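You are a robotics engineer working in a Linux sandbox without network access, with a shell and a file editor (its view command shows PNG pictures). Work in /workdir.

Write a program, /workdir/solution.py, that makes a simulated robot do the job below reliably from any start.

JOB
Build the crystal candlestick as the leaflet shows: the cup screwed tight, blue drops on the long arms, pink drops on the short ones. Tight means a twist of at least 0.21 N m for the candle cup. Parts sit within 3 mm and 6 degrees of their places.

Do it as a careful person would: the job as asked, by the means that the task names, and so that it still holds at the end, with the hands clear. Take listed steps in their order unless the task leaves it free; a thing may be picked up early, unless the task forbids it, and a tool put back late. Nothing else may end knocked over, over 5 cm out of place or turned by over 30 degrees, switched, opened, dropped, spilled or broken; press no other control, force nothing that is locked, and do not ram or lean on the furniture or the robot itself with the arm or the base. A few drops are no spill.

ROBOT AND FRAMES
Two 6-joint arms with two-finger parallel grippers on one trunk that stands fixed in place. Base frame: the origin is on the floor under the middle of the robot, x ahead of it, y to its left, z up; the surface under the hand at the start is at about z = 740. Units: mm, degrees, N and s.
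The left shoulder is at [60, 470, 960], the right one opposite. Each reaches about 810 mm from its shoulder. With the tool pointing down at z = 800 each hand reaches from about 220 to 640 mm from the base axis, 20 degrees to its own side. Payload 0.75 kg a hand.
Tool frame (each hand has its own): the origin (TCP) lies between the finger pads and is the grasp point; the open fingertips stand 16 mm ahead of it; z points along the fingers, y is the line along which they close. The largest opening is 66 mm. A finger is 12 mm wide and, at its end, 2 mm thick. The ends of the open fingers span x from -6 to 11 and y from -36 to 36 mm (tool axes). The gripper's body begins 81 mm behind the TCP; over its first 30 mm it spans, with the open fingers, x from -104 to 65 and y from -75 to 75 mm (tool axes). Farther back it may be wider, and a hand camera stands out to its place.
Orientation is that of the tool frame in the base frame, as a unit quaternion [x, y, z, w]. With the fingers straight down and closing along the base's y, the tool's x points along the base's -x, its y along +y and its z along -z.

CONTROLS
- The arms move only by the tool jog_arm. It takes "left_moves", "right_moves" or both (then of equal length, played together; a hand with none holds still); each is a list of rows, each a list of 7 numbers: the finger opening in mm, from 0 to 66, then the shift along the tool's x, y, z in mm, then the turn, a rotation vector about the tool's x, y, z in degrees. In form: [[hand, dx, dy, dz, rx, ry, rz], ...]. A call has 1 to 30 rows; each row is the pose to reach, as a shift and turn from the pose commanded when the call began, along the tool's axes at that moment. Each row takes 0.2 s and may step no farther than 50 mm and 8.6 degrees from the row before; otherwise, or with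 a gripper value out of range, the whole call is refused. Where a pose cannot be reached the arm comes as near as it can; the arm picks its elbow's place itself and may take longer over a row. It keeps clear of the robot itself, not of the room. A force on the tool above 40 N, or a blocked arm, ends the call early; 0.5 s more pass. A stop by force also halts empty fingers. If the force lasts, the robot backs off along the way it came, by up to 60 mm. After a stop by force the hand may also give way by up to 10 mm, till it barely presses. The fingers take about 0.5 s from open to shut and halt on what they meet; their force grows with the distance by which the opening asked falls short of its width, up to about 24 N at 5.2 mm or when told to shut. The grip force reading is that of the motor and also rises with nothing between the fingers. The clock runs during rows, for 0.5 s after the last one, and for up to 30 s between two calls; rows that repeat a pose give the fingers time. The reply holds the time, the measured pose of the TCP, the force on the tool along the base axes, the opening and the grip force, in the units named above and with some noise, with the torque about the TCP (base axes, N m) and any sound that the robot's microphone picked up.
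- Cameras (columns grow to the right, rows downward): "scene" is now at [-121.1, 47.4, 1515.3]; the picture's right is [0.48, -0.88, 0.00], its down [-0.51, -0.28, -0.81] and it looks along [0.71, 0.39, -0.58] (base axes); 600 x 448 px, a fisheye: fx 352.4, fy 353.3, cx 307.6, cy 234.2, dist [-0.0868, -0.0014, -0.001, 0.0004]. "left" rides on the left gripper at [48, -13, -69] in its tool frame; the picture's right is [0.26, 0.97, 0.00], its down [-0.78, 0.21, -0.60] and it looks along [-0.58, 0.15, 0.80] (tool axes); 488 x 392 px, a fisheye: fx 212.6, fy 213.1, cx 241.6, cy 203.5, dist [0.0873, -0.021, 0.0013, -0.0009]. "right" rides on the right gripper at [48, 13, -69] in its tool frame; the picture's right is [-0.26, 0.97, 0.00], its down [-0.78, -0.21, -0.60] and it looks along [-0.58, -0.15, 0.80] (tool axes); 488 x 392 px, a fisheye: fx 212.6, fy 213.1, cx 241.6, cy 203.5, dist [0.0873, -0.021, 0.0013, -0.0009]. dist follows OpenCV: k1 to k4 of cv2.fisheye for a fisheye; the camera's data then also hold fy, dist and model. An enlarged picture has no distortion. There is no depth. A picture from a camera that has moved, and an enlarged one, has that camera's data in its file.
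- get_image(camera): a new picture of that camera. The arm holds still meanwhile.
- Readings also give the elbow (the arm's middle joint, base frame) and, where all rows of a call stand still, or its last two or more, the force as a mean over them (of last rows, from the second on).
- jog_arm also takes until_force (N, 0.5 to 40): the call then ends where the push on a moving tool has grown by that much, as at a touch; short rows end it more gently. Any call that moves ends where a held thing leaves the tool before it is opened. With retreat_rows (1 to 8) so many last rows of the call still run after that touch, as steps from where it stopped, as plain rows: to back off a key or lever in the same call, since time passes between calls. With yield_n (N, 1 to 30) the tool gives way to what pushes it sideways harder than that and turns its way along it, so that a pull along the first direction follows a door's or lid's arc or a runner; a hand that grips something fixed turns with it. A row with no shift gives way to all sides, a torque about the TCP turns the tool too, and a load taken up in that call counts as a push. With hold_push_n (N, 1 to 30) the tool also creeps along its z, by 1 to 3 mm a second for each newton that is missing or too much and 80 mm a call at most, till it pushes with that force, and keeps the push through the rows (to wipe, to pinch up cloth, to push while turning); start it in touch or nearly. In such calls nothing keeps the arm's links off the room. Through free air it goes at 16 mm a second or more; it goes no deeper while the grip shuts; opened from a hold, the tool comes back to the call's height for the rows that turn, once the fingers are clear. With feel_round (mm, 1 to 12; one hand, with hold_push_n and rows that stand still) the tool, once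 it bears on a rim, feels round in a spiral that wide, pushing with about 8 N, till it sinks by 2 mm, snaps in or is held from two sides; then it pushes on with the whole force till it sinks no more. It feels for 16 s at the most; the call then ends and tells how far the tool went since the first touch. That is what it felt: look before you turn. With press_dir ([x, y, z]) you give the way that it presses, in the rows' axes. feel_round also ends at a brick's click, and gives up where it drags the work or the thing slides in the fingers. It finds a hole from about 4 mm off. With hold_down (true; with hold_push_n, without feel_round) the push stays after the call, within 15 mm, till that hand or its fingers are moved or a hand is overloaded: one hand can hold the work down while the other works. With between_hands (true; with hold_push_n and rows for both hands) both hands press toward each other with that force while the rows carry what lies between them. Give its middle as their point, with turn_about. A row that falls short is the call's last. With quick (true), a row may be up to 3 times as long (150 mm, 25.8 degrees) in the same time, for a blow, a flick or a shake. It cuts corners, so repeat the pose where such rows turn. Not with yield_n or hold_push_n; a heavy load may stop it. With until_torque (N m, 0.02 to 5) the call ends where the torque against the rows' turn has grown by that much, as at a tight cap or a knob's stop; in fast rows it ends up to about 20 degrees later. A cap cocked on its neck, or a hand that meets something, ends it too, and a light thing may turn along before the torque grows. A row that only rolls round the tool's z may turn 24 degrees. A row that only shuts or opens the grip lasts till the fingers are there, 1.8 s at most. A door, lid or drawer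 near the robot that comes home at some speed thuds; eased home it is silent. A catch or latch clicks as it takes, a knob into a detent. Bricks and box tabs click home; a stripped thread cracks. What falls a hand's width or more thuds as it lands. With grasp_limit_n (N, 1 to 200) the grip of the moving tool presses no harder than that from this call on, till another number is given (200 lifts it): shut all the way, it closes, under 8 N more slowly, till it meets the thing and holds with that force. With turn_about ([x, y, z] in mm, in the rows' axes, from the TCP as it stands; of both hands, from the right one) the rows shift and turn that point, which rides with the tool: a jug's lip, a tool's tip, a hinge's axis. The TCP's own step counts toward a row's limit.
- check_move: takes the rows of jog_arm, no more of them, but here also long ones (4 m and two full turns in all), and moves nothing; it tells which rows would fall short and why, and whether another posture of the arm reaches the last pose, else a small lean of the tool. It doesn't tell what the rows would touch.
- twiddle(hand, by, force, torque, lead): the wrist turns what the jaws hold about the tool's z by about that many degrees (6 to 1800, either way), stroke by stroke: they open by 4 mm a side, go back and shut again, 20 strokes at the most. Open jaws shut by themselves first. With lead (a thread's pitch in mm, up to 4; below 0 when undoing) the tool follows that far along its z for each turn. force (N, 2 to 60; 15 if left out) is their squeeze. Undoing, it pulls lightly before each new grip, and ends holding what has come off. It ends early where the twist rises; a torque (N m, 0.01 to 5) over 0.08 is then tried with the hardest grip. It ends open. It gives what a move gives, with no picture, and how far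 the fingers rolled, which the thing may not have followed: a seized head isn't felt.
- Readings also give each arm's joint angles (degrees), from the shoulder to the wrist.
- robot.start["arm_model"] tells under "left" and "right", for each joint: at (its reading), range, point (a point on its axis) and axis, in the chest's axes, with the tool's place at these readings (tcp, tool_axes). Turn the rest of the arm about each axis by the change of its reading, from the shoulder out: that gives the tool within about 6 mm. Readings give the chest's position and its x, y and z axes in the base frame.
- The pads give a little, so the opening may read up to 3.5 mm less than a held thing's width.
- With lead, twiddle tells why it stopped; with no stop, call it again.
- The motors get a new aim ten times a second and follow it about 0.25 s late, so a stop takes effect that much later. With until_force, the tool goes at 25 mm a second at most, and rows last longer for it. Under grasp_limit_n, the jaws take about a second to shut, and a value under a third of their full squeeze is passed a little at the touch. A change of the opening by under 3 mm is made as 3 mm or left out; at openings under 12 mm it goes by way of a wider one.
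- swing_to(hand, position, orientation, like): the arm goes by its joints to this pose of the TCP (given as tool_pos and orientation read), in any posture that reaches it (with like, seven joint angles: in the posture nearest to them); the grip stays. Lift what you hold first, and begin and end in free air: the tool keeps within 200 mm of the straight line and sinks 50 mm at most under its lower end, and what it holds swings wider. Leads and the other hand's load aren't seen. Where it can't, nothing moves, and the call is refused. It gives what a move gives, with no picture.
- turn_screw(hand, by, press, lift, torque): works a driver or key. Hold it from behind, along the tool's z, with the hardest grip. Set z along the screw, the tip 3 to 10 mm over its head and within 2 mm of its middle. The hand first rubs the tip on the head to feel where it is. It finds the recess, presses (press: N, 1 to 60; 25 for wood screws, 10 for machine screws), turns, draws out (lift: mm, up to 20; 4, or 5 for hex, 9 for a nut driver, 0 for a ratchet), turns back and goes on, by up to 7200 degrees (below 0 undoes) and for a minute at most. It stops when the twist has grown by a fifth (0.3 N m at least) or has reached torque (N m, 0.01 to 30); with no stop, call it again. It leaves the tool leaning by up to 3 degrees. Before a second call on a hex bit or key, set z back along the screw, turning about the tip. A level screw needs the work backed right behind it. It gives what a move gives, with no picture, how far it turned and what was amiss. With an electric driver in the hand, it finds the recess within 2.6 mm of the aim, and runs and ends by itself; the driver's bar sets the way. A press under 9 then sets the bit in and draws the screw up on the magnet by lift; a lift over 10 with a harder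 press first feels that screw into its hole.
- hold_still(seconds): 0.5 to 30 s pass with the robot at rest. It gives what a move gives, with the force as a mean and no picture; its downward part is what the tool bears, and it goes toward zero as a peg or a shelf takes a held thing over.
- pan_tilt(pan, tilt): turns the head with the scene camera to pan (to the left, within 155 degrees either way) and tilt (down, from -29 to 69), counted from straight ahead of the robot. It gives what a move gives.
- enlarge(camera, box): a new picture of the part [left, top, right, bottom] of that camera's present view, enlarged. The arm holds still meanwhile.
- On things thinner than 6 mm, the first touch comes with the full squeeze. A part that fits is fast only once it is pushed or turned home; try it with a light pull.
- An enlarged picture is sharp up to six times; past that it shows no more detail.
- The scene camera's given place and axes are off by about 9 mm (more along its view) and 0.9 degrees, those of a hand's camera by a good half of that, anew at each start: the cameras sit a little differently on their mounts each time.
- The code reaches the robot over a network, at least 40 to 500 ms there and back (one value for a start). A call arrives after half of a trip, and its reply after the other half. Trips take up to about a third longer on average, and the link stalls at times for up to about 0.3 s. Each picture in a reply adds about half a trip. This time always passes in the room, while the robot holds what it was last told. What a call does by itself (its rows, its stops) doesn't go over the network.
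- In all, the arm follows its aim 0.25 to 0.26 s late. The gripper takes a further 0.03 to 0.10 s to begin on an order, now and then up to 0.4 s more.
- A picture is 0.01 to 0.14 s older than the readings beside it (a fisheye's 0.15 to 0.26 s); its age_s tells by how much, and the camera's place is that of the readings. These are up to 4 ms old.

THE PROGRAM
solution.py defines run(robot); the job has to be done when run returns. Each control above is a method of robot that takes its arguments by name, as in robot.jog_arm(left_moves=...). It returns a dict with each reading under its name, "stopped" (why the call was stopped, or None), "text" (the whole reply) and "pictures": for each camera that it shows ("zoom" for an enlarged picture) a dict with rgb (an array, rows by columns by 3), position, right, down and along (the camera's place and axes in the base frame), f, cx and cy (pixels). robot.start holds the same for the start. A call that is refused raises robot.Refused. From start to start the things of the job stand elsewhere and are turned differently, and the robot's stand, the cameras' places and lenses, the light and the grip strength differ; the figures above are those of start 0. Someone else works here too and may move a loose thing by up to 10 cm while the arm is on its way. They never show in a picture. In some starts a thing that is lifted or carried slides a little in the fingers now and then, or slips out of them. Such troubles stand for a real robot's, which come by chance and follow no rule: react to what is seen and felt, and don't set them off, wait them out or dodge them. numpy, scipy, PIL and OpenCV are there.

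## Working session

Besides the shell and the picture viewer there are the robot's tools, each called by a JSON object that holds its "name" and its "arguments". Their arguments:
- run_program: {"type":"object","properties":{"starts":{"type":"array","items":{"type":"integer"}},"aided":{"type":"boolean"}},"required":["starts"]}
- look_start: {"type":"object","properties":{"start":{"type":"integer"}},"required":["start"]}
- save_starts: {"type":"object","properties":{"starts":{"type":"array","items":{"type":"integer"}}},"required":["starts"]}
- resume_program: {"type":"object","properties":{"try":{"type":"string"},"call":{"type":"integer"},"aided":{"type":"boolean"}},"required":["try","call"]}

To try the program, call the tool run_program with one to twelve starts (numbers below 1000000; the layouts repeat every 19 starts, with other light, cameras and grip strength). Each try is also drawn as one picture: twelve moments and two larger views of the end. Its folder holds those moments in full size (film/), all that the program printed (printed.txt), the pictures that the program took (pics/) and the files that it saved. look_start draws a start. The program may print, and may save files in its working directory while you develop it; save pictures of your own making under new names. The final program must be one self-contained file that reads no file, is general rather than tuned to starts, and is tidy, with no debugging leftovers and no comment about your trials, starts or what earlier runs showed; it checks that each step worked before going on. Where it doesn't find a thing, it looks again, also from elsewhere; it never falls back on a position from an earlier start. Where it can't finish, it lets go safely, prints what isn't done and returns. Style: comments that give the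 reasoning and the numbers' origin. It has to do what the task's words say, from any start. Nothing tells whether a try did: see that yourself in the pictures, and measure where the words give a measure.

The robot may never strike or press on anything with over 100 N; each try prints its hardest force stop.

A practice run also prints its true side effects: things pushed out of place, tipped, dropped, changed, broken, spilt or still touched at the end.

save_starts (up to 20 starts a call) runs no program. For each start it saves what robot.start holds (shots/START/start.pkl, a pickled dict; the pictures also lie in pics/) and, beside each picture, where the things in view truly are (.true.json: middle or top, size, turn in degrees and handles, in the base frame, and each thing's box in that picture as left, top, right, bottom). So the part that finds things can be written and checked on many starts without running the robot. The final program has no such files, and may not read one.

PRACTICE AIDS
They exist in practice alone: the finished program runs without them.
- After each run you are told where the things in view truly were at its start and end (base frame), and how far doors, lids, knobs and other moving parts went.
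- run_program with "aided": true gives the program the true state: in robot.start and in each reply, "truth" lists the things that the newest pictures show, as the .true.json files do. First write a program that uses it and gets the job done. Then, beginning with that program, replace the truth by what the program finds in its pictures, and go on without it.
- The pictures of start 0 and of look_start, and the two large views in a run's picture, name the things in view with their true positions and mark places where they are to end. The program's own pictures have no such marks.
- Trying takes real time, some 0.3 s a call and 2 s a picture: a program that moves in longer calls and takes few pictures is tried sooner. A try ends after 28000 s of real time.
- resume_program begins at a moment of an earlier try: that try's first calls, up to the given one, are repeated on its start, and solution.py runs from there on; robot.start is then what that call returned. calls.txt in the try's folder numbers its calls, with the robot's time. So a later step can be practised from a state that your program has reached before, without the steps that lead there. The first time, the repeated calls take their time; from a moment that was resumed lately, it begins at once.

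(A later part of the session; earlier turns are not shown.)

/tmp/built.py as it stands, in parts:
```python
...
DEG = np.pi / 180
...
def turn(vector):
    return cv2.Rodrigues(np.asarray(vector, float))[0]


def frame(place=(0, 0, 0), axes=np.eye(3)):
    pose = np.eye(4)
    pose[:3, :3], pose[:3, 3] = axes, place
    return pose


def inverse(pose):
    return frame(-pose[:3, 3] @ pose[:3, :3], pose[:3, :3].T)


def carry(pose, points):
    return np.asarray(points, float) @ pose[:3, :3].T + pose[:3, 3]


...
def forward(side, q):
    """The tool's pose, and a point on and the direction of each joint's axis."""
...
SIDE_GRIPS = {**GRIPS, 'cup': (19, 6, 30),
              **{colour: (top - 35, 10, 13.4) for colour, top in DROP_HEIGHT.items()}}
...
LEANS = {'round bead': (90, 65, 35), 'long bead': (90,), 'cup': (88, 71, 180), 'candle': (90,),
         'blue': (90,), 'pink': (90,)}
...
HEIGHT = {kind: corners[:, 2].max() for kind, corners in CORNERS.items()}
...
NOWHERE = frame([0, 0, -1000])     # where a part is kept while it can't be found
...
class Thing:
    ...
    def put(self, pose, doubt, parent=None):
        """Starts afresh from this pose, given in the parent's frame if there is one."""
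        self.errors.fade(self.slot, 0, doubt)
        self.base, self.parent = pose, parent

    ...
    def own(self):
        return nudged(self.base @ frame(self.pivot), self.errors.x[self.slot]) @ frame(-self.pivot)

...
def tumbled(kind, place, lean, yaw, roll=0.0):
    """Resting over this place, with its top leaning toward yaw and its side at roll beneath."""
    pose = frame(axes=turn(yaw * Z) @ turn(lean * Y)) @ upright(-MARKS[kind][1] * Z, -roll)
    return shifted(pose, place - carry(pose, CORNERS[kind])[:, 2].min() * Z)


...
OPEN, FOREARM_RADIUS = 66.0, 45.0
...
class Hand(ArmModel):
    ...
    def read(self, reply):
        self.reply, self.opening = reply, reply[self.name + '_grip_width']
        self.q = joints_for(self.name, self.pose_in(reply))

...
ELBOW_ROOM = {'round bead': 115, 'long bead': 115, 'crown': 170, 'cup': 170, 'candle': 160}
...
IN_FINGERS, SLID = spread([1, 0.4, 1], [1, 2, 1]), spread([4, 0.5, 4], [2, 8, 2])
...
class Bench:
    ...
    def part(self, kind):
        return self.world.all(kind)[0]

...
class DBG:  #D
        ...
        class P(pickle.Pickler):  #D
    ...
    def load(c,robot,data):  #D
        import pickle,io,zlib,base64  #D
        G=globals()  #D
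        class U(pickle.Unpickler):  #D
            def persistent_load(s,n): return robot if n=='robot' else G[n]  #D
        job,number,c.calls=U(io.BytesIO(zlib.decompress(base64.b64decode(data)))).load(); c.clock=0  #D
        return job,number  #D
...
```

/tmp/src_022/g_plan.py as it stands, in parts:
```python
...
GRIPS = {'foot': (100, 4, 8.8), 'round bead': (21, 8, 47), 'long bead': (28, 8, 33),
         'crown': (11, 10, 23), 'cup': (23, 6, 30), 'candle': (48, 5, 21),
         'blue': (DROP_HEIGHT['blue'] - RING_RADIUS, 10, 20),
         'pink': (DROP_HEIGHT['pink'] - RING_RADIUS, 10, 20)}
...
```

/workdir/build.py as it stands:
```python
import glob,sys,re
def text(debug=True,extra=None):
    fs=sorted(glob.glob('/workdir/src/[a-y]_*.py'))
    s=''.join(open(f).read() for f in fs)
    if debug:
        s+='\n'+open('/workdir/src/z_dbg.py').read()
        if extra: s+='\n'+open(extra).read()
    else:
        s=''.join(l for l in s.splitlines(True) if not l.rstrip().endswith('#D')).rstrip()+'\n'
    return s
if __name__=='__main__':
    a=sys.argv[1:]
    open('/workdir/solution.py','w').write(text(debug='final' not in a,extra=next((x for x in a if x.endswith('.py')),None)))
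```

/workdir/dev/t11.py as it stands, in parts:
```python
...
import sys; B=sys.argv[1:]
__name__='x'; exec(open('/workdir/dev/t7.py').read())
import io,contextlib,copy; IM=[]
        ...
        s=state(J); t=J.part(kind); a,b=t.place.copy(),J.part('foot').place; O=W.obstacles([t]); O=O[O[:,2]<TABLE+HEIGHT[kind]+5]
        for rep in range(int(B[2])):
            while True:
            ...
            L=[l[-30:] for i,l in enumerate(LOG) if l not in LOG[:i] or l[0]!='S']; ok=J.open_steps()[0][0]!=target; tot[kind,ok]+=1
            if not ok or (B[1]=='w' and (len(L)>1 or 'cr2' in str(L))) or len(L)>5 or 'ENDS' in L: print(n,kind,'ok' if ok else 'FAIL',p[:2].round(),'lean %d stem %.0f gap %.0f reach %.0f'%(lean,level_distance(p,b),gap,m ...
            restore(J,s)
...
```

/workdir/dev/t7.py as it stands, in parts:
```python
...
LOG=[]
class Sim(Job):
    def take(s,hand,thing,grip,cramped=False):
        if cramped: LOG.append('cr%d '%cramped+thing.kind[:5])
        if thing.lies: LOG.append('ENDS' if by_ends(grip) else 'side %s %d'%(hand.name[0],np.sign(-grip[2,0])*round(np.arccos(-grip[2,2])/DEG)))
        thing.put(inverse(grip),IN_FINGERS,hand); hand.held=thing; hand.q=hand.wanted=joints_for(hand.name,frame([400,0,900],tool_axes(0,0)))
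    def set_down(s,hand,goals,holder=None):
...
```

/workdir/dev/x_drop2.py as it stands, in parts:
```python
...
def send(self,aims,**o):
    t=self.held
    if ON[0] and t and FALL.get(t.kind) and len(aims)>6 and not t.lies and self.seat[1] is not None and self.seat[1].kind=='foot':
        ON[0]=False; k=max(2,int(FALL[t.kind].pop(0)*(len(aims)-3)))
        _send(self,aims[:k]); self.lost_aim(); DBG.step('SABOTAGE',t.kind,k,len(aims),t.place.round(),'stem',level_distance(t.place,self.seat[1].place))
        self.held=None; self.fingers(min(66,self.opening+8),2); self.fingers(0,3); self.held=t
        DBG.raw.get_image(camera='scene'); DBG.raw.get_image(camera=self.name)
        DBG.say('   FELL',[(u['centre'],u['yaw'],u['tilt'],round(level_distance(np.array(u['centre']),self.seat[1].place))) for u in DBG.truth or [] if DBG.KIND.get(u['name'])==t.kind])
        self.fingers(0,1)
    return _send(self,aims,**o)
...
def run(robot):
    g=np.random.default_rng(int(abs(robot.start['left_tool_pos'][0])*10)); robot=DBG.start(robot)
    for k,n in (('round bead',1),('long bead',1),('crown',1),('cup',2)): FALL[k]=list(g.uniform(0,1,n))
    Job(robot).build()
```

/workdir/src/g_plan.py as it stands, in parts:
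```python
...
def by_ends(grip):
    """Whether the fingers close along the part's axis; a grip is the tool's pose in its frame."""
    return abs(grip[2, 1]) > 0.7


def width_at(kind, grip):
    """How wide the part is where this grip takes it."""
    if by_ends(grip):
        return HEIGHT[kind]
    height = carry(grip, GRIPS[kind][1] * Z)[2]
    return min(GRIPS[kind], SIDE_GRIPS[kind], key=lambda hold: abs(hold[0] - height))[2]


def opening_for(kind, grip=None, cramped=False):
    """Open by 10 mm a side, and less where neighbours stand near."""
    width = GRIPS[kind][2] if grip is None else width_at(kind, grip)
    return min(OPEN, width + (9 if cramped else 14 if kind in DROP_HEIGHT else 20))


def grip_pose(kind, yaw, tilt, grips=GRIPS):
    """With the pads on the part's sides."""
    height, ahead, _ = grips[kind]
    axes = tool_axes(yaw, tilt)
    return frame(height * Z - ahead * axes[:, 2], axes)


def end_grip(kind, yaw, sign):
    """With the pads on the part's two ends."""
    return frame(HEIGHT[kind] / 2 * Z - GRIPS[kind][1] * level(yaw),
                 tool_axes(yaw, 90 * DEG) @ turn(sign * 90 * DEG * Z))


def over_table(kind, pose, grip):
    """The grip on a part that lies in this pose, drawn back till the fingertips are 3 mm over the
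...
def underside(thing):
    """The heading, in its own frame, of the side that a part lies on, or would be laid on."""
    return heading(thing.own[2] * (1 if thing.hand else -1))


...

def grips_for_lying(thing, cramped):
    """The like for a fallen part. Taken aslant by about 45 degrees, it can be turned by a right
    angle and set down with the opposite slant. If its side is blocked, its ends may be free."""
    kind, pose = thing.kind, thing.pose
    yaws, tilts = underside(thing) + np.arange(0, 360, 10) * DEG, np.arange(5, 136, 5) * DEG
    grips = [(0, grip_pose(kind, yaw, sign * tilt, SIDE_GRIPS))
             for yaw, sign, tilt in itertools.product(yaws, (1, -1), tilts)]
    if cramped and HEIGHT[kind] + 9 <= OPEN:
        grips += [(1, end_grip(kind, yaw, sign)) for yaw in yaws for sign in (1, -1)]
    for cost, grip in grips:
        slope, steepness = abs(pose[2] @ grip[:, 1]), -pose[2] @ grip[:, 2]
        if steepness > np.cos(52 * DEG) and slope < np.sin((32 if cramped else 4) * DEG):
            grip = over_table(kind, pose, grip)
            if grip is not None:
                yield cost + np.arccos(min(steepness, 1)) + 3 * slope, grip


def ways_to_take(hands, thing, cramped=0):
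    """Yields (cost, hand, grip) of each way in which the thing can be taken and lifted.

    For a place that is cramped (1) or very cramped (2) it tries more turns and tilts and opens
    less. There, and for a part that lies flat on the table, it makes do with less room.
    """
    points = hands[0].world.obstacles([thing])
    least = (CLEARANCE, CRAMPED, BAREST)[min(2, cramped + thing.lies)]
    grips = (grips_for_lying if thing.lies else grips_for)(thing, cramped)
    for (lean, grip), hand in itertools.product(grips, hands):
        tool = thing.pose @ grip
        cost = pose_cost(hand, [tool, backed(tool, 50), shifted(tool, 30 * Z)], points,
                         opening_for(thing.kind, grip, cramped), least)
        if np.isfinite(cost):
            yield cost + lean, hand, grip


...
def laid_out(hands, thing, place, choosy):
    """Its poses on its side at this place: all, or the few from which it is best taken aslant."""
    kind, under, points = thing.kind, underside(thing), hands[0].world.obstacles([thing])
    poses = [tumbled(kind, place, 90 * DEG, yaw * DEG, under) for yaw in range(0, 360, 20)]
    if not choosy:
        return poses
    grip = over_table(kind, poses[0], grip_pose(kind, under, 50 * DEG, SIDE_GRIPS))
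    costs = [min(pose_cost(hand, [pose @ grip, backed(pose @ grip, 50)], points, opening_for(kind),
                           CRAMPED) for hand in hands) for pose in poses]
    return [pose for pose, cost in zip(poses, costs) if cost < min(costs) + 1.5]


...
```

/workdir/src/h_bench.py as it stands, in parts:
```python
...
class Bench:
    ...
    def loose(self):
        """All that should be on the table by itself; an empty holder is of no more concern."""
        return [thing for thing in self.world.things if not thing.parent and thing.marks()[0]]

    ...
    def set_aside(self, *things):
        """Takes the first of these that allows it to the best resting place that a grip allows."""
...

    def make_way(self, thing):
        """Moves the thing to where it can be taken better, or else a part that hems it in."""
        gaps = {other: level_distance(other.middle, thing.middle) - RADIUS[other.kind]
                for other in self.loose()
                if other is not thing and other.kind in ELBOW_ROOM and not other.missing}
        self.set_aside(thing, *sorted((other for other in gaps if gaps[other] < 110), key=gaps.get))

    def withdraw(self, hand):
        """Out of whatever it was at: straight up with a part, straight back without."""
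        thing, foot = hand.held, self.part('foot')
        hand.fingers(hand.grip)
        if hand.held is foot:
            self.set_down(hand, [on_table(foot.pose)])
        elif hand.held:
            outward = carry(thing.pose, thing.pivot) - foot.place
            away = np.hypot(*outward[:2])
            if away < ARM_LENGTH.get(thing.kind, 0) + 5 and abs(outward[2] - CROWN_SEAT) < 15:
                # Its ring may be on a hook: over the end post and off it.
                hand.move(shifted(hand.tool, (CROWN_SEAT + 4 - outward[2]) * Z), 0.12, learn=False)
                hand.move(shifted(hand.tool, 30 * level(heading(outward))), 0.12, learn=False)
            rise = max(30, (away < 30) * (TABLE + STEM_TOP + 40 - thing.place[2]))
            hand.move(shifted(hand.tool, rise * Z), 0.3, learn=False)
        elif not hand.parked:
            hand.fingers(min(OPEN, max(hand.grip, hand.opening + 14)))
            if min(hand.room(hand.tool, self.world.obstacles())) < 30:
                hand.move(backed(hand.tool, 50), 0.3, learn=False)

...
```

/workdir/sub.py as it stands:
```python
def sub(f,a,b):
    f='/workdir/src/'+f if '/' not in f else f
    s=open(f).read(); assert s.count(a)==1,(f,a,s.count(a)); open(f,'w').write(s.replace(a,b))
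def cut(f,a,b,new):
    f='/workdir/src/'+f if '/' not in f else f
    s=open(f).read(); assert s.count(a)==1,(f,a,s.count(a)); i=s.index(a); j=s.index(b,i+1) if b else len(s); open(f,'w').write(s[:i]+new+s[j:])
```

```bash
cd /workdir && cp -r src dev/src_040a && cat > /tmp/e4.py <<'EOF'
import sys; sys.path.insert(0,'/workdir')
from sub import *
cut('g_plan.py',"def grips_for_lying(","def ways_to_take(",'''def grips_for_lying(thing, cramped):
    """The like for a fallen part. Taken aslant by about 45 degrees, it can be turned by a right
    angle and set down with the opposite slant. The last resorts only serve to get it out: any
    slant, its ends, and fingers that come askew, so that it swings round as they shut."""
    kind, pose, anyhow = thing.kind, thing.pose, cramped == 2
    yaws = underside(thing) + np.arange(0, 360, 10) * DEG
    tilts = np.arange(5, 180 if anyhow else 140, 5) * DEG
    grips = [grip_pose(kind, yaw, sign * tilt, SIDE_GRIPS)
             for yaw, sign, tilt in itertools.product(yaws, (1, -1), tilts)]
    if anyhow and HEIGHT[kind] + 9 <= OPEN:
        grips += [end_grip(kind, yaw, sign) for yaw in yaws for sign in (1, -1)]
    for grip in grips:
        slope, steepness = abs(pose[2] @ grip[:, 1]), -pose[2] @ grip[:, 2]
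        if steepness < np.cos(52 * DEG) or slope > np.sin((32 if cramped else 4) * DEG):
            continue
        pads = frame(carry(grip, GRIPS[kind][1] * Z))
        for skew in (0, 20, -20, 40, -40) if anyhow and slope < 0.1 else (0,):
            askew = pads @ frame(axes=turn(skew * DEG * pose[2, :3])) @ inverse(pads) @ grip
            if (askew := over_table(kind, pose, askew)) is not None:
                yield np.arccos(min(steepness, 1)) + 3 * slope + abs(skew) / 10, askew


''')
sub('g_plan.py',"""    width = GRIPS[kind][2] if grip is None else width_at(kind, grip)
""","""    width = GRIPS[kind][2] if grip is None else width_at(kind, grip) + 35 * abs(grip[2, 1]) * np.sqrt(max(0, 1 - grip[2, 1] ** 2))
""")
sub('g_plan.py',"""    poses = [tumbled(kind, place, 90 * DEG, yaw * DEG, under) for yaw in range(0, 360, 20)]
""","""    poses = [tumbled(kind, place, lean * DEG, yaw * DEG, under)
             for lean in LEANS[kind][:1 if choosy else None] for yaw in range(0, 360, 20)]
""")
sub('g_plan.py',"        if by_ends(grip):\n            continue","        if abs(grip[2, 1]) > 0.1:\n            continue")
sub('/workdir/dev/t7.py',"        thing.put(inverse(grip),IN_FINGERS,hand);","""        if .1<abs(grip[2,1])<.7 or .7<abs(grip[2,1])<.99:
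            LOG.append('SKEW'); own=inverse(grip); a=own[:3,2]; b=a*([0,1,0] if by_ends(grip) else [1,0,1]); b/=np.linalg.norm(b); c=np.cross(a,b); P=frame(GRIPS[thing.kind][1]*Z)
            grip=inverse(P@frame(axes=turn(c/np.linalg.norm(c)*np.arccos(a@b)))@inverse(P)@own)
        thing.put(inverse(grip),IN_FINGERS,hand);""")
s=open('/workdir/dev/t11.py').read().replace("or 'ENDS' in L:","or 'cr2' in str(L):").replace("        for rep in range(int(B[2])):","        for rep in range(int(B[2])*(len(B)<4 or kind in B[3])):")
open('/workdir/dev/t11.py','w').write(s)
EOF
python3 /tmp/e4.py; (timeout 575 python3 dev/t11.py "[3,4,10]" f 2 > /tmp/o1.txt 2>&1 & timeout 575 python3 dev/t11.py "[13,12,14]" f 2 > /tmp/o2.txt 2>&1; wait; cut -c1-220 /tmp/o1.txt /tmp/o2.txt)
```

```text
13 long bead FAIL [253. 151.] lean 90 stem 72 gap 2 reach 373 way to set the long bead aside 11s
13 cup FAIL [259.   9.] lean 71 stem 120 gap 50 reach 503 is no way to set the cup aside 15s
```

```bash
cd /workdir && pkill -f dev/t11; rm -rf src && cp -r dev/src_040a src && sed -e "s/(('round bead',1),('long bead',1),('crown',1),('cup',2))/(('round bead',3),('long bead',1),('crown',0),('cup',2))/" dev/x_drop2.py > dev/x_drop3.py && python3 build.py dev/x_drop3.py && python3 -c "import solution" && cat > sab.py <<'EOF'
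import sys,glob
for d in sorted(glob.glob('/workdir/runs/%s*'%sys.argv[1])):
    print(d[14:],open(d+'/printed.txt').read().strip().splitlines()[-1][:100])
    for l in open(d+'/log.txt').read().splitlines():
        if any(k in l for k in sys.argv[2].split(',')) and 'slipped' not in l: print('  ',l.strip()[:150])
EOF
```

```text
(no output)
```

{"name": "run_program", "arguments": {"starts": [60,62], "aided": true}}

```text
start 60: the program ran to its end; ended at 544 s after 218 calls; force stops 0; side effects: none; picture: runs/040_start60/film.png
truly, at the start (base frame, mm): candlestick foot middle [469.0, 9.0, 817.0], turned -93.0 degrees; round stem bead middle [582.0, -11.0, 761.0], turned -121.0 degrees; long stem bead middle [499.0, -339.0, 768.0], turned 83.0 degrees; hook crown middle [464.0, 249.0, 748.0], turned 167.0 degrees; candle middle [346.0, -32.0, 775.0], turned 165.0 degrees; long prism drop middle [314.0, -106.0, 789.0], turned -10.0 degrees; long prism drop middle [359.0, -114.0, 789.0], turned -10.0 degrees; long prism drop middle [404.0, -123.0, 789.0], turned -10.0 degrees; long prism drop middle [450.0, -131.0, 789.0], turned -10.0 degrees; short prism drop middle [427.0, -209.0, 778.0], turned -8.0 degrees; short prism drop middle [473.0, -216.0, 778.0], turned -8.0 degrees; short prism drop middle [518.0, -222.0, 778.0], turned -8.0 degrees; short prism drop middle [564.0, -229.0, 778.0], turned -8.0 degrees; candle cup middle [599.0, -99.0, 755.0], turned -108.0 degrees; drop holder middle [382.0, -118.0, 753.0], turned -100.0 degrees; drop holder middle [496.0, -219.0, 753.0], turned -98.0 degrees
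truly, at the end (base frame, mm): candlestick foot middle [347.0, 78.0, 817.0], turned -105.0 degrees; round stem bead middle [381.0, 95.0, 783.0], turned -76.0 degrees; long stem bead middle [499.0, -339.0, 768.0], turned 83.0 degrees; hook crown middle [468.0, 254.0, 748.0], turned 164.0 degrees; candle middle [332.0, -210.0, 775.0], turned 149.0 degrees; long prism drop middle [314.0, -106.0, 789.0], turned -10.0 degrees; long prism drop middle [359.0, -114.0, 789.0], turned -10.0 degrees; long prism drop middle [404.0, -123.0, 789.0], turned -10.0 degrees; long prism drop middle [450.0, -131.0, 789.0], turned -10.0 degrees; short prism drop middle [427.0, -209.0, 778.0], turned -8.0 degrees; short prism drop middle [473.0, -216.0, 778.0], turned -8.0 degrees; short prism drop middle [518.0, -222.0, 778.0], turned -8.0 degrees; candle cup middle [599.0, -99.0, 755.0], turned -108.0 degrees; sample sign middle [700.0, 268.0, 757.0], turned -84.0 degrees; sample lustre middle [805.0, 280.0, 855.0], turned -82.0 degrees; drop holder middle [382.0, -118.0, 753.0], turned -100.0 degrees
Could not stand the foot within reach: the foot is not where it was.
Could not put on the round bead: the round bead has slipped out.
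Not done: put on the round bead, put on the long bead, put on the crown, put on the cup, take the hands away

start 62: the program ran to its end; ended at 1026 s after 425 calls; force stops 0; side effects: lustre ball on the floor; picture: runs/040_start62/film.png
truly, at the start (base frame, mm): candlestick foot middle [550.0, 22.0, 817.0], turned 178.0 degrees; round stem bead middle [314.0, 106.0, 761.0], turned 152.0 degrees; long stem bead middle [572.0, -76.0, 768.0], turned -78.0 degrees; hook crown middle [465.0, 279.0, 748.0], turned 156.0 degrees; candle middle [355.0, -187.0, 775.0], turned 172.0 degrees; long prism drop middle [305.0, -111.0, 789.0], turned 28.0 degrees; long prism drop middle [346.0, -90.0, 789.0], turned 28.0 degrees; long prism drop middle [387.0, -68.0, 789.0], turned 28.0 degrees; long prism drop middle [427.0, -47.0, 789.0], turned 28.0 degrees; short prism drop middle [431.0, -284.0, 778.0], turned 22.0 degrees; short prism drop middle [473.0, -266.0, 778.0], turned 22.0 degrees; short prism drop middle [516.0, -249.0, 778.0], turned 22.0 degrees; short prism drop middle [558.0, -232.0, 778.0], turned 22.0 degrees; candle cup middle [428.0, 34.0, 755.0], turned 89.0 degrees; drop holder middle [366.0, -79.0, 753.0], turned -62.0 degrees; drop holder middle [494.0, -258.0, 753.0], turned -68.0 degrees
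truly, at the end (base frame, mm): candlestick foot middle [315.0, 111.0, 817.0], turned 165.0 degrees; long stem bead middle [572.0, -76.0, 768.0], turned -78.0 degrees; hook crown middle [465.0, 279.0, 748.0], turned 156.0 degrees; candle middle [355.0, -187.0, 775.0], turned 172.0 degrees; long prism drop middle [305.0, -111.0, 789.0], turned 28.0 degrees; long prism drop middle [346.0, -90.0, 789.0], turned 28.0 degrees; long prism drop middle [387.0, -68.0, 789.0], turned 28.0 degrees; long prism drop middle [427.0, -47.0, 789.0], turned 28.0 degrees; short prism drop middle [431.0, -284.0, 778.0], turned 22.0 degrees; short prism drop middle [473.0, -266.0, 778.0], turned 22.0 degrees; short prism drop middle [516.0, -249.0, 778.0], turned 22.0 degrees; short prism drop middle [558.0, -232.0, 778.0], turned 22.0 degrees; candle cup middle [451.0, -148.0, 755.0], turned 140.0 degrees; drop holder middle [494.0, -258.0, 753.0], turned -68.0 degrees; drop holder middle [366.0, -79.0, 753.0], turned -62.0 degrees; leaflet middle [789.0, -126.0, 873.0], turned -90.0 degrees
Could not stand the foot within reach: the foot is not where it was.
Could not put on the round bead: the round bead has slipped out.
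Could not put on the round bead: the round bead is nowhere to be seen.
Could not put on the round bead: the round bead is nowhere to be seen.
Could not put on the round bead: the round bead is nowhere to be seen.
Could not put on the round bead: the round bead is nowhere to be seen.
Could not put on the round bead: the round bead is nowhere to be seen.
Could not put on the round bead: the round bead is nowhere to be seen.
Not done: put on the round bead, put on the long bead, put on the crown, put on the cup, take the hands away
```

```bash
cd /workdir && python3 sab.py 040 SABO,FELL,SETBACK,search,bore,examined,"take r" | cut -c1-170; grep -n -A40 "SABOTAGE" runs/040_start60/log.txt | cut -c1-170 | head -70
```

```text
040_start60 Not done: put on the round bead, put on the long bead, put on the crown, put on the cup, take the ha
   == call 59 t 110 SETBACK stand the foot within reach the foot is not where it was
   == call 97 t 193 take round bead right tilt 40.0
   == call 107 t 219 SABOTAGE round bead 16 26 [378. 104. 925.] stem 39.5
   FELL [([381.0, 95.0, 783.0], -76.0, 0, 38)]
   == call 119 t 236 search round bead
   bore [0. 0.] 0.24 upright 0.24 others 0.03
   bore [0. 0.] 0.33 upright 0.33 others 0.13
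   bore [0. 0.] 0.35 upright 0.35 others 0.17
   examined round bead lean 0.0 toward 0.0  err [ -4.2  -1.1 -22. ] yaw -14 tilt 0/0
040_start62 Not done: put on the round bead, put on the long bead, put on the crown, put on the cup, take the ha
   == call 54 t 88 take round bead left tilt 0.0
   == call 92 t 178 SETBACK stand the foot within reach the foot is not where it was
   == call 114 t 221 take round bead left tilt 30.0
   == call 123 t 241 SABOTAGE round bead 17 30 [322. 125. 947.] stem 12.7
   FELL [([72.0, 336.0, 24.0], -147.0, 30, 330)]
   == call 141 t 271 search round bead
   == call 177 t 375 SETBACK put on the round bead the round bead is nowhere to be seen
   == call 183 t 384 search round bead
   == call 215 t 481 SETBACK put on the round bead the round bead is nowhere to be seen
   == call 221 t 490 search round bead
   == call 257 t 594 SETBACK put on the round bead the round bead is nowhere to be seen
   == call 263 t 604 search round bead
   == call 299 t 705 SETBACK put on the round bead the round bead is nowhere to be seen
   == call 305 t 715 search round bead
   == call 341 t 808 SETBACK put on the round bead the round bead is nowhere to be seen
   == call 347 t 817 search round bead
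   == call 383 t 917 SETBACK put on the round bead the round bead is nowhere to be seen
   == call 389 t 926 search round bead
116:== call 107 t 219 SABOTAGE round bead 16 26 [378. 104. 925.] stem 39.5
117-   FELL [([381.0, 95.0, 783.0], -76.0, 0, 38)]
118-== call 112 t 223 SETBACK put on the round bead the round bead has slipped out
119-   fit#75 scene foot n143 found 0.87 col 0.89 mah 1.6  [ 1.8 -2.  -7.3 -0.  -0.4 -0.1]  err [-1.4  3.6 -0.5] yaw 0 tilt 0/0
120-   fit#76 scene crown n246 found 0.97 col 0.85 mah 0.1  [ 0.  -0.  -0.1 -0.1  0.  -0. ]  err [-3.9  5.8  0. ] yaw 0 tilt 0/0
121-   fit#77 scene cup n23 found 1.00 col 1.00 mah 0.1  [ 0.1  0.   2.  -0.   1.   1.1]  err [-1.4  7.   0.5] yaw 17 tilt 0/0
122-   fit#78 scene blue holder n53 found 0.98 col 0.99 mah 0.1  [0.5 0.6 3.3 0.1 0.  0.1]  err [-113.1  104.7   -0.1] yaw -2 tilt 0/0
123-   fit#79 scene pink holder n25 found 0.96 col 1.00 mah 0.3  [ 1.4  0.5  7.3 -0.   0.   0. ]  err [ 1.   4.9 -0. ] yaw 1 tilt 0/0
124-   fit scene round bead too few 19
125-   fit scene round bead too few 1
126-   fit scene round bead too few 19
127-   fit scene round bead too few 9
128-survey round bead 0.0 None
129-== call 119 t 236 search round bead
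130-   fit#80 left round bead n44 found 1.00 col 1.00 mah 4.8  [  0.5  -4.4 -30.7   0.5  -3.8   2.5]  err [  6.   -5.7 -22. ] yaw -19 tilt 0/0
131-   tried round bead fit_standing [405.  80. 740.] 1.0
132-survey round bead 1.0 [387.  89. 740.]
133-   fit#81 left round bead n42 found 1.00 col 1.00 mah 2.3  [  1.6   7.  -14.5  -0.6   4.9  -3.2]  err [  5.2  -5.7 -22. ] yaw -13 tilt 0/0
134-   fit#82 left round bead n128 found 0.87 col 1.00 mah 16.5  [-21.8  -0.7 -29.5  -0.1   0.9  -0.6]  err [ -7.1 -10.9 -22. ] yaw -12 tilt 0/0
135-   tried round bead fit_standing [395.  70. 740.] 0.87
136-survey round bead 0.87 [374.  84. 740.]
137-   fit#83 left round bead n126 found 0.87 col 1.00 mah 11.2  [ -0.1   7.4 -19.6  -0.4   3.5  -2.4]  err [ -8.1 -10.9 -22. ] yaw -7 tilt 0/0
138-   fit#84 left round bead n246 found 0.65 col 1.00 mah 8.9  [  1.4   7.2 -18.3   0.   -0.4   0.2]  err [ -6.7  -8.9 -18.6] yaw -8 tilt 0/0
139-   bore [0. 0.] 0.24 upright 0.24 others 0.03
140-   fit#85 left round bead n216 found 0.71 col 0.97 mah 18.9  [ 6.6 16.3 -9.8 -0.2  0.3 -0. ]  err [ 1.2 -5.8 -6.5] yaw -8 tilt 0/0
141-   bore [0. 0.] 0.33 upright 0.33 others 0.13
142-   fit#86 left round bead n217 found 0.85 col 0.94 mah 4.7  [-6.5  1.9 -7.7 -0.   0.  -0. ]  err [-4.2 -1.1 -3.6] yaw -8 tilt 0/0
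143-   bore [0. 0.] 0.35 upright 0.35 others 0.17
144-   examined round bead lean 0.0 toward 0.0  err [ -4.2  -1.1 -22. ] yaw -14 tilt 0/0
145-== call 128 t 255 MARK put on the round bead None
146-== call 128 t 255 take crown left tilt 0.0
147-   fit#87 left crown n545 found 0.81 col 0.93 mah 0.2  [ 0.8 -0.3  0.3 -0.1  0.   0.1]  err [-3.8  6.3 -0. ] yaw 0 tilt 0/0
148-   fit#88 left crown n520 found 0.83 col 0.96 mah 0.4  [ 0.1 -0.   0.4 -0.   0.1 -0.1]  err [-3.8  6.4 -0. ] yaw 0 tilt 0/0
149-   fit#89 left crown n520 found 0.87 col 0.99 mah 2.1  [ 0.3 -0.3  0.1  0.  -0.  -0. ]  err [-3.8  6.3 -0. ] yaw 0 tilt 0/0
150-      settled 0 [-0.1 -1.3  0.  -0.  -0.1  0. ]
151-   width 21.8
152-== call 136 t 293 set down crown
153-   fit#90 left crown n482 found 0.88 col 0.94 mah 0.2  [-0.1  0.3 -0.   0.2 -0.4 -0.2]  err [-3.1  6.5 -0.2] yaw 0 tilt 0/0
154-   fit#91 left crown n524 found 0.83 col 0.95 mah 0.2  [-0.1 -0.2  0.2 -0.1  0.   0.1]  err [-3.3  5.9 -0. ] yaw 1 tilt 0/0
155-== call 143 t 303 MARK put on the round bead None
156-== call 143 t 303 take crown left tilt 0.0
```

```bash
cd /workdir && cat > /tmp/s.py <<'EOF'
exec(open('/workdir/dev/lib.py').read())
import re
for d in sorted(glob.glob('/workdir/runs/0[23]*')):
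    try: L=open(d+'/log.txt').read().splitlines()
    except: continue
    if any('SABOT' in l for l in L) or 'x_drop' in d: continue
    for i,l in enumerate(L):
        if 'slipped out' in l and 'SETBACK' in l:
            print(d[14:],l[:100]); t=float(l.split()[4])
            M=pickle.load(open(d+'/moves.pkl','rb')); k=max(j for j,m in enumerate(M) if m['clock']<=t+.6)
            for m in M[k-2:k+1]: print('     ',m['side'],round(m['clock'],1),'rows',m['n'],'w',m['w'],forward(m['side'],m['before'])[0][:3,3].round(),'->',forward(m['side'],m['q'])[0][:3,3].round(),'aim',forward(m['side'],m['wanted'])[0][:3,3].round())
            print('     ',[x[:130] for x in L[i:i+60] if 'survey' in x or 'tilt' in x and 'scene' not in x and '==' not in x][:3])
EOF
python3 /tmp/s.py
```

```text
035_start67 == call 225 t 392 SETBACK put on the cup the cup has slipped out
      right 387.3 rows 4 w 28.3 [ 345. -203.  768.] -> [ 345. -203.  768.] aim [ 345. -203.  768.]
      right 389.2 rows 6 w 28.3 [ 345. -203.  768.] -> [ 344. -204.  795.] aim [ 345. -203.  797.]
      right 391.8 rows 20 w 0.0 [ 344. -204.  795.] -> [ 347. -200.  872.] aim [334. 147. 948.]
      ['survey cup 0.7 [ 369. -181.  740.]', '   fit#117 right cup n32 found 0.78 col 1.00 mah 1.8  [-1.7 -9.1 15.4 -0.3 -3.1  2.2]  err [-3.2 -0.3  1.5] yaw -8 tilt 0/71', '   fit#118 right cup n34 found 0.88 col 1.00 mah 17.1  [ -4.3  -3.5   5.3 -10.7  31.6 -19.6]  err [-2.5 -1.8 -1.2] yaw -35 tilt 77']
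035_start69 == call 202 t 378 SETBACK put on the cup the cup has slipped out
      left 372.4 rows 4 w 28.1 [464. 213. 770.] -> [465. 213. 771.] aim [464. 213. 770.]
      left 374.4 rows 6 w 28.1 [465. 213. 771.] -> [464. 214. 798.] aim [465. 213. 801.]
      left 377.6 rows 30 w 0.0 [464. 214. 798.] -> [461. 205. 876.] aim [331.  74. 954.]
      ['survey cup 0.65 [425. 217. 740.]', '   fit#117 left cup n33 found 0.79 col 1.00 mah 0.6  [ 0.8 -5.3  3.1  0.2 -2.7  1.9]  err [-7.7  3.1  1.5] yaw 17 tilt 0/71', '   fit#118 left cup n32 found 0.56 col 1.00 mah 6.5  [ 0.4 -5.1 19.1 14.3 -9.4  1.2]  err [-2.  -0.2  2.3] yaw 12 tilt 104/71']
```

```bash
cd /workdir && grep -l "left the tool" runs/*/log.txt | while read f; do grep -q SABOT $f || { echo $f; grep -h "left the tool" $f | cut -c1-260; }; done; sed -i "s/0\[23\]\*/0[123]*/; s/if 'slipped out' in l and 'SETBACK' in l:/if 'SETBACK' in l and any('left the tool' in x for x in L[i-3:i]):/" /tmp/s.py; python3 /tmp/s.py | cut -c1-200
```

```text
runs/016_start8/log.txt
      call {} STOP: stopped in row 8 (left hand): the held thing left the tool; the commanded pose is now the measured one F [1.6, -1.4, -1.3] T [-0.03, 0.03, 0.0] []
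runs/022_start0/log.txt
      call {} STOP: stopped in row 15 (left hand): the held thing left the tool; the commanded pose is now the measured one F [2.0, -1.1, 2.5] T [-0.02, 0.08, 0.0] []
runs/028_start0/log.txt
      call {} STOP: stopped in row 8 (left hand): the held thing left the tool; the commanded pose is now the measured one F [-2.5, 0.7, -0.4] T [-0.02, -0.27, -0.01] []
== call 175 t 285 SETBACK put on the crown the left arm was stopped: stopped in row 8 (left hand): the held thing left the tool; the commanded pose is now the measured one
runs/028_start13/log.txt
      call {} STOP: stopped in row 4 (left hand): the held thing left the tool; the commanded pose is now the measured one F [0.5, 0.8, 0.2] T [-0.17, -0.09, 0.0] []
runs/032_start45/log.txt
      call {} STOP: stopped in row 6 (left hand): the held thing left the tool; the commanded pose is now the measured one F [-1.2, 1.6, 0.7] T [-0.04, -0.19, 0.04] []
== call 110 t 190 SETBACK put on the round bead the left arm was stopped: stopped in row 6 (left hand): the held thing left the tool; the commanded pose is now the measured one
runs/035_start67/log.txt
      call {} STOP: stopped in row 5 (right hand): the held thing left the tool; the commanded pose is now the measured one F [0.4, 0.3, 0.1] T [0.06, 0.21, 0.04] []
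runs/035_start69/log.txt
      call {} STOP: stopped in row 8 (left hand): the held thing left the tool; the commanded pose is now the measured one F [-1.9, 1.9, -0.2] T [-0.13, -0.09, 0.03] []
028_start0 == call 175 t 285 SETBACK put on the crown the left arm was stopped: stopped in row 8 (left hand): t
      left 280.5 rows 4 w 21.6 [498. 293. 762.] -> [498. 293. 762.] aim [498. 293. 762.]
      left 282.3 rows 6 w 21.6 [498. 293. 762.] -> [500. 292. 790.] aim [498. 293. 792.]
      left 285.1 rows 20 w 0.0 [500. 292. 790.] -> [498. 293. 896.] aim [384.  44. 947.]
      ['survey crown 0.61 [501. 296. 740.]', '   fit#80 left crown n660 found 0.79 col 0.93 mah 0.6  [ 0.5 -0.6  0.2 -0.1  0.2 -0. ]  err [ 0.1 -3.5 -0. ] yaw 0 tilt 0/0', '   fit#81 left crown n564 f
028_start13 == call 96 t 164 SETBACK stand the foot within reach the fingers shut to 0 mm on the foot
      left 160.5 rows 6 w 29.1 [568. 204. 888.] -> [572. 201. 857.] aim [574. 202. 857.]
      left 161.6 rows 2 w 29.1 [572. 201. 857.] -> [574. 201. 858.] aim [574. 202. 858.]
      left 163.6 rows 4 w 0.0 [574. 201. 858.] -> [574. 204. 858.] aim [574. 201. 858.]
      ['   fit#57 left foot n355 found 0.97 col 0.99 mah 1.4  [ 3.2  0.5  0.   0.1 -0.2  0.3]  err [-2.5 11.7 -0.5] yaw 1 tilt 0/0', '   fit#58 left foot n321 found 0.95 col 1.00 mah 1.0  [-0.2  0.5 -
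032_start45 == call 110 t 190 SETBACK put on the round bead the left arm was stopped: stopped in row 6 (left han
      left 185.9 rows 6 w 65.8 [313. 264. 796.] -> [302. 259. 768.] aim [303. 259. 769.]
      left 187.6 rows 4 w 46.9 [302. 259. 768.] -> [302. 259. 768.] aim [302. 259. 768.]
      left 190.1 rows 6 w 0.0 [302. 259. 768.] -> [305. 258. 800.] aim [303. 260. 798.]
      ['survey round bead 0.95 [301. 259. 740.]', '   fit#77 left round bead n226 found 0.98 col 1.00 mah 2.1  [ 0.3 -2.2  5.5 -0.3  2.7 -1.9]  err [ 1.9  5.1 -0. ] yaw 28 tilt 0/0', '   fit#78 left r
035_start67 == call 225 t 392 SETBACK put on the cup the cup has slipped out
      right 387.3 rows 4 w 28.3 [ 345. -203.  768.] -> [ 345. -203.  768.] aim [ 345. -203.  768.]
      right 389.2 rows 6 w 28.3 [ 345. -203.  768.] -> [ 344. -204.  795.] aim [ 345. -203.  797.]
      right 391.8 rows 20 w 0.0 [ 344. -204.  795.] -> [ 347. -200.  872.] aim [334. 147. 948.]
      ['survey cup 0.7 [ 369. -181.  740.]', '   fit#117 right cup n32 found 0.78 col 1.00 mah 1.8  [-1.7 -9.1 15.4 -0.3 -3.1  2.2]  err [-3.2 -0.3  1.5] yaw -8 tilt 0/71', '   fit#118 right cup n34 f
035_start69 == call 202 t 378 SETBACK put on the cup the cup has slipped out
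      left 372.4 rows 4 w 28.1 [464. 213. 770.] -> [465. 213. 771.] aim [464. 213. 770.]
      left 374.4 rows 6 w 28.1 [465. 213. 771.] -> [464. 214. 798.] aim [465. 213. 801.]
      left 377.6 rows 30 w 0.0 [464. 214. 798.] -> [461. 205. 876.] aim [331.  74. 954.]
      ['survey cup 0.65 [425. 217. 740.]', '   fit#117 left cup n33 found 0.79 col 1.00 mah 0.6  [ 0.8 -5.3  3.1  0.2 -2.7  1.9]  err [-7.7  3.1  1.5] yaw 17 tilt 0/71', '   fit#118 left cup n32 found
```

```bash
cd /workdir && cat > /tmp/e5.py <<'EOF'
import sys; sys.path.insert(0,'/workdir')
from sub import *
cut('h_bench.py',"    def make_way(","    def withdraw(",'''    def make_way(self, thing):
        """Moves the thing to where it can be taken better, or else a part that hems it in."""
        in_way = []
        for other in self.loose():
            if other is not thing and other.kind in ELBOW_ROOM:
                stood, other.base = other.base, NOWHERE
                in_way += [other] * any(ways_to_take(self.hands, thing, 1))
                other.base = stood
        self.set_aside(thing, *in_way)

''')
EOF
python3 /tmp/e5.py; sed -i "s/k=max(2,int(FALL\[t.kind\].pop(0)\*(len(aims)-3)))/k=min(len(aims)-3,1+int(FALL[t.kind].pop(0)*7))/" dev/x_drop3.py; grep -n "k=min" dev/x_drop3.py | cut -c1-120; python3 build.py dev/x_drop3.py && python3 -c "import solution"
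```

```text
10:        ON[0]=False; k=min(len(aims)-3,1+int(FALL[t.kind].pop(0)*7))
```

{"name": "run_program", "arguments": {"starts": [60,61,62,63], "aided": true}}

```text
start 60: the program ran to its end; ended at 694 s after 406 calls; force stops 2, the hardest at 40 N; side effects: none; picture: runs/041_start60/film.png
truly, at the start (base frame, mm): candlestick foot middle [469.0, 9.0, 817.0], turned -93.0 degrees; round stem bead middle [582.0, -11.0, 761.0], turned -121.0 degrees; long stem bead middle [499.0, -339.0, 768.0], turned 83.0 degrees; hook crown middle [464.0, 249.0, 748.0], turned 167.0 degrees; candle middle [346.0, -32.0, 775.0], turned 165.0 degrees; long prism drop middle [314.0, -106.0, 789.0], turned -10.0 degrees; long prism drop middle [359.0, -114.0, 789.0], turned -10.0 degrees; long prism drop middle [404.0, -123.0, 789.0], turned -10.0 degrees; long prism drop middle [450.0, -131.0, 789.0], turned -10.0 degrees; short prism drop middle [427.0, -209.0, 778.0], turned -8.0 degrees; short prism drop middle [473.0, -216.0, 778.0], turned -8.0 degrees; short prism drop middle [518.0, -222.0, 778.0], turned -8.0 degrees; short prism drop middle [564.0, -229.0, 778.0], turned -8.0 degrees; candle cup middle [599.0, -99.0, 755.0], turned -108.0 degrees; drop holder middle [382.0, -118.0, 753.0], turned -100.0 degrees; drop holder middle [496.0, -219.0, 753.0], turned -98.0 degrees
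truly, at the end (base frame, mm): candlestick foot middle [315.0, 129.0, 817.0], turned -105.0 degrees; round stem bead middle [315.0, 129.0, 793.0], turned -1.0 degrees; long stem bead middle [315.0, 130.0, 842.0], turned 83.0 degrees; hook crown middle [316.0, 129.0, 878.0], turned 165.0 degrees; candle middle [346.0, -32.0, 775.0], turned 165.0 degrees; long prism drop middle [314.0, -106.0, 789.0], turned -10.0 degrees; long prism drop middle [359.0, -114.0, 789.0], turned -10.0 degrees; long prism drop middle [404.0, -123.0, 789.0], turned -10.0 degrees; long prism drop middle [450.0, -131.0, 789.0], turned -10.0 degrees; short prism drop middle [427.0, -209.0, 778.0], turned -8.0 degrees; short prism drop middle [473.0, -216.0, 778.0], turned -8.0 degrees; short prism drop middle [518.0, -222.0, 778.0], turned -8.0 degrees; short prism drop middle [564.0, -229.0, 778.0], turned -8.0 degrees; candle cup middle [315.0, 129.0, 905.0], turned -53.0 degrees; drop holder middle [496.0, -219.0, 753.0], turned -98.0 degrees
Could not stand the foot within reach: the left arm was stopped: stopped in row 3 (left hand): the force on the tool passed its limit at 40 N (the readings are from after the stop); the commanded pose is now the measured one.
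Could not clear the hands: the left arm was stopped: stopped in row 4 (left hand): the force on the tool passed its limit at 40 N (the readings are from after the stop); the commanded pose is now the measured one.
Could not put on the round bead: the round bead has slipped out.
Could not put on the round bead: the round bead has slipped out.
Could not put on the round bead: the round bead has slipped out.
Could not put on the long bead: the long bead has slipped out.
Could not put on the cup: the cup has slipped out.
Could not put on the cup: the cup has slipped out.
The candlestick is built; the cup took 0.00 N m.

start 61: the program ran to its end; ended at 708 s after 427 calls; force stops 0; side effects: none; picture: runs/041_start61/film.png
truly, at the start (base frame, mm): candlestick foot middle [350.0, 0.0, 817.0], turned 79.0 degrees; round stem bead middle [298.0, 157.0, 761.0], turned -14.0 degrees; long stem bead middle [390.0, 118.0, 768.0], turned 117.0 degrees; hook crown middle [526.0, 115.0, 748.0], turned -96.0 degrees; candle middle [560.0, -15.0, 775.0], turned 91.0 degrees; long prism drop middle [460.0, -112.0, 789.0], turned 1.0 degrees; long prism drop middle [506.0, -111.0, 789.0], turned 1.0 degrees; long prism drop middle [552.0, -110.0, 789.0], turned 1.0 degrees; long prism drop middle [598.0, -110.0, 789.0], turned 1.0 degrees; short prism drop middle [427.0, -213.0, 778.0], turned -13.0 degrees; short prism drop middle [472.0, -223.0, 778.0], turned -13.0 degrees; short prism drop middle [516.0, -234.0, 778.0], turned -13.0 degrees; short prism drop middle [561.0, -245.0, 778.0], turned -13.0 degrees; candle cup middle [482.0, -14.0, 755.0], turned 64.0 degrees; drop holder middle [494.0, -229.0, 753.0], turned -103.0 degrees; drop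 holder middle [529.0, -111.0, 753.0], turned -89.0 degrees
truly, at the end (base frame, mm): candlestick foot middle [308.0, 39.0, 817.0], turned 75.0 degrees; round stem bead middle [308.0, 38.0, 793.0], turned 46.0 degrees; long stem bead middle [308.0, 39.0, 842.0], turned 99.0 degrees; hook crown middle [308.0, 39.0, 878.0], turned -105.0 degrees; candle middle [560.0, -15.0, 775.0], turned 91.0 degrees; long prism drop middle [460.0, -112.0, 789.0], turned 1.0 degrees; long prism drop middle [506.0, -111.0, 789.0], turned 1.0 degrees; long prism drop middle [552.0, -110.0, 789.0], turned 1.0 degrees; long prism drop middle [598.0, -110.0, 789.0], turned 1.0 degrees; short prism drop middle [427.0, -213.0, 778.0], turned -13.0 degrees; short prism drop middle [472.0, -223.0, 778.0], turned -13.0 degrees; short prism drop middle [516.0, -234.0, 778.0], turned -13.0 degrees; short prism drop middle [561.0, -245.0, 778.0], turned -13.0 degrees; candle cup middle [308.0, 39.0, 905.0], turned 98.0 degrees; drop holder middle [494.0, -229.0, 753.0], turned -103.0 degrees
Could not put on the round bead: the round bead has slipped out.
Could not put on the round bead: the round bead has slipped out.
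Could not put on the round bead: the round bead has slipped out.
Could not put on the long bead: the long bead has slipped out.
Could not put on the cup: the cup has slipped out.
Could not put on the cup: the cup has slipped out.
The candlestick is built; the cup took 0.00 N m.

start 62: the program ran to its end; ended at 787 s after 442 calls; force stops 0; side effects: none; picture: runs/041_start62/film.png
truly, at the start (base frame, mm): candlestick foot middle [550.0, 22.0, 817.0], turned 178.0 degrees; round stem bead middle [314.0, 106.0, 761.0], turned 152.0 degrees; long stem bead middle [572.0, -76.0, 768.0], turned -78.0 degrees; hook crown middle [465.0, 279.0, 748.0], turned 156.0 degrees; candle middle [355.0, -187.0, 775.0], turned 172.0 degrees; long prism drop middle [305.0, -111.0, 789.0], turned 28.0 degrees; long prism drop middle [346.0, -90.0, 789.0], turned 28.0 degrees; long prism drop middle [387.0, -68.0, 789.0], turned 28.0 degrees; long prism drop middle [427.0, -47.0, 789.0], turned 28.0 degrees; short prism drop middle [431.0, -284.0, 778.0], turned 22.0 degrees; short prism drop middle [473.0, -266.0, 778.0], turned 22.0 degrees; short prism drop middle [516.0, -249.0, 778.0], turned 22.0 degrees; short prism drop middle [558.0, -232.0, 778.0], turned 22.0 degrees; candle cup middle [428.0, 34.0, 755.0], turned 89.0 degrees; drop holder middle [366.0, -79.0, 753.0], turned -62.0 degrees; drop holder middle [494.0, -258.0, 753.0], turned -68.0 degrees
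truly, at the end (base frame, mm): candlestick foot middle [313.0, 111.0, 817.0], turned -151.0 degrees; round stem bead middle [313.0, 111.0, 793.0], turned -53.0 degrees; long stem bead middle [314.0, 111.0, 842.0], turned -62.0 degrees; hook crown middle [313.0, 111.0, 878.0], turned 119.0 degrees; candle middle [355.0, -187.0, 775.0], turned 172.0 degrees; long prism drop middle [305.0, -111.0, 789.0], turned 28.0 degrees; long prism drop middle [346.0, -90.0, 789.0], turned 28.0 degrees; long prism drop middle [387.0, -68.0, 789.0], turned 28.0 degrees; long prism drop middle [427.0, -47.0, 789.0], turned 28.0 degrees; short prism drop middle [431.0, -284.0, 778.0], turned 22.0 degrees; short prism drop middle [473.0, -266.0, 778.0], turned 22.0 degrees; short prism drop middle [516.0, -249.0, 778.0], turned 22.0 degrees; short prism drop middle [558.0, -232.0, 778.0], turned 22.0 degrees; candle cup middle [313.0, 111.0, 905.0], turned 128.0 degrees; drop holder middle [494.0, -258.0, 753.0], turned -68.0 degrees
Could not stand the foot within reach: the cup is not where it was.
Could not put on the round bead: the round bead has slipped out.
Could not put on the round bead: the round bead has slipped out.
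Could not put on the round bead: the round bead has slipped out.
Could not put on the long bead: the long bead has slipped out.
Could not put on the cup: the cup has slipped out.
Could not put on the cup: the cup has slipped out.
The candlestick is built; the cup took 0.00 N m.

start 63: the program ran to its end; ended at 812 s after 421 calls; force stops 0; side effects: none; picture: runs/041_start63/film.png
truly, at the start (base frame, mm): candlestick foot middle [444.0, 65.0, 817.0], turned 82.0 degrees; round stem bead middle [317.0, 161.0, 761.0], turned 4.0 degrees; long stem bead middle [294.0, -294.0, 768.0], turned -91.0 degrees; hook crown middle [505.0, 289.0, 748.0], turned -67.0 degrees; candle middle [455.0, -36.0, 775.0], turned -22.0 degrees; long prism drop middle [330.0, -128.0, 789.0], turned 9.0 degrees; long prism drop middle [375.0, -121.0, 789.0], turned 9.0 degrees; long prism drop middle [421.0, -115.0, 789.0], turned 9.0 degrees; long prism drop middle [466.0, -108.0, 789.0], turned 9.0 degrees; short prism drop middle [367.0, -206.0, 778.0], turned -11.0 degrees; short prism drop middle [412.0, -215.0, 778.0], turned -11.0 degrees; short prism drop middle [457.0, -224.0, 778.0], turned -11.0 degrees; short prism drop middle [502.0, -233.0, 778.0], turned -11.0 degrees; candle cup middle [290.0, -21.0, 755.0], turned -50.0 degrees; drop holder middle [435.0, -219.0, 753.0], turned -101.0 degrees; drop holder middle [398.0, -118.0, 753.0], turned -81.0 degrees
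truly, at the end (base frame, mm): candlestick foot middle [428.0, 120.0, 817.0], turned 86.0 degrees; round stem bead middle [428.0, 120.0, 793.0], turned 72.0 degrees; long stem bead middle [428.0, 120.0, 842.0], turned -164.0 degrees; hook crown middle [427.0, 120.0, 878.0], turned -94.0 degrees; candle middle [455.0, -36.0, 775.0], turned -22.0 degrees; long prism drop middle [330.0, -128.0, 789.0], turned 9.0 degrees; long prism drop middle [375.0, -121.0, 789.0], turned 9.0 degrees; long prism drop middle [421.0, -115.0, 789.0], turned 9.0 degrees; long prism drop middle [466.0, -108.0, 789.0], turned 9.0 degrees; short prism drop middle [367.0, -206.0, 778.0], turned -11.0 degrees; short prism drop middle [412.0, -215.0, 778.0], turned -11.0 degrees; short prism drop middle [457.0, -224.0, 778.0], turned -11.0 degrees; short prism drop middle [502.0, -233.0, 778.0], turned -11.0 degrees; candle cup middle [428.0, 120.0, 905.0], turned -25.0 degrees; drop holder middle [435.0, -219.0, 753.0], turned -101.0 degrees
Could not put on the round bead: the round bead has slipped out.
Could not put on the round bead: the round bead has slipped out.
Could not put on the round bead: the round bead has slipped out.
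Could not put on the long bead: the long bead has slipped out.
Could not put on the cup: the cup has slipped out.
Could not put on the cup: the cup has slipped out.
The candlestick is built; the cup took 0.00 N m.
```

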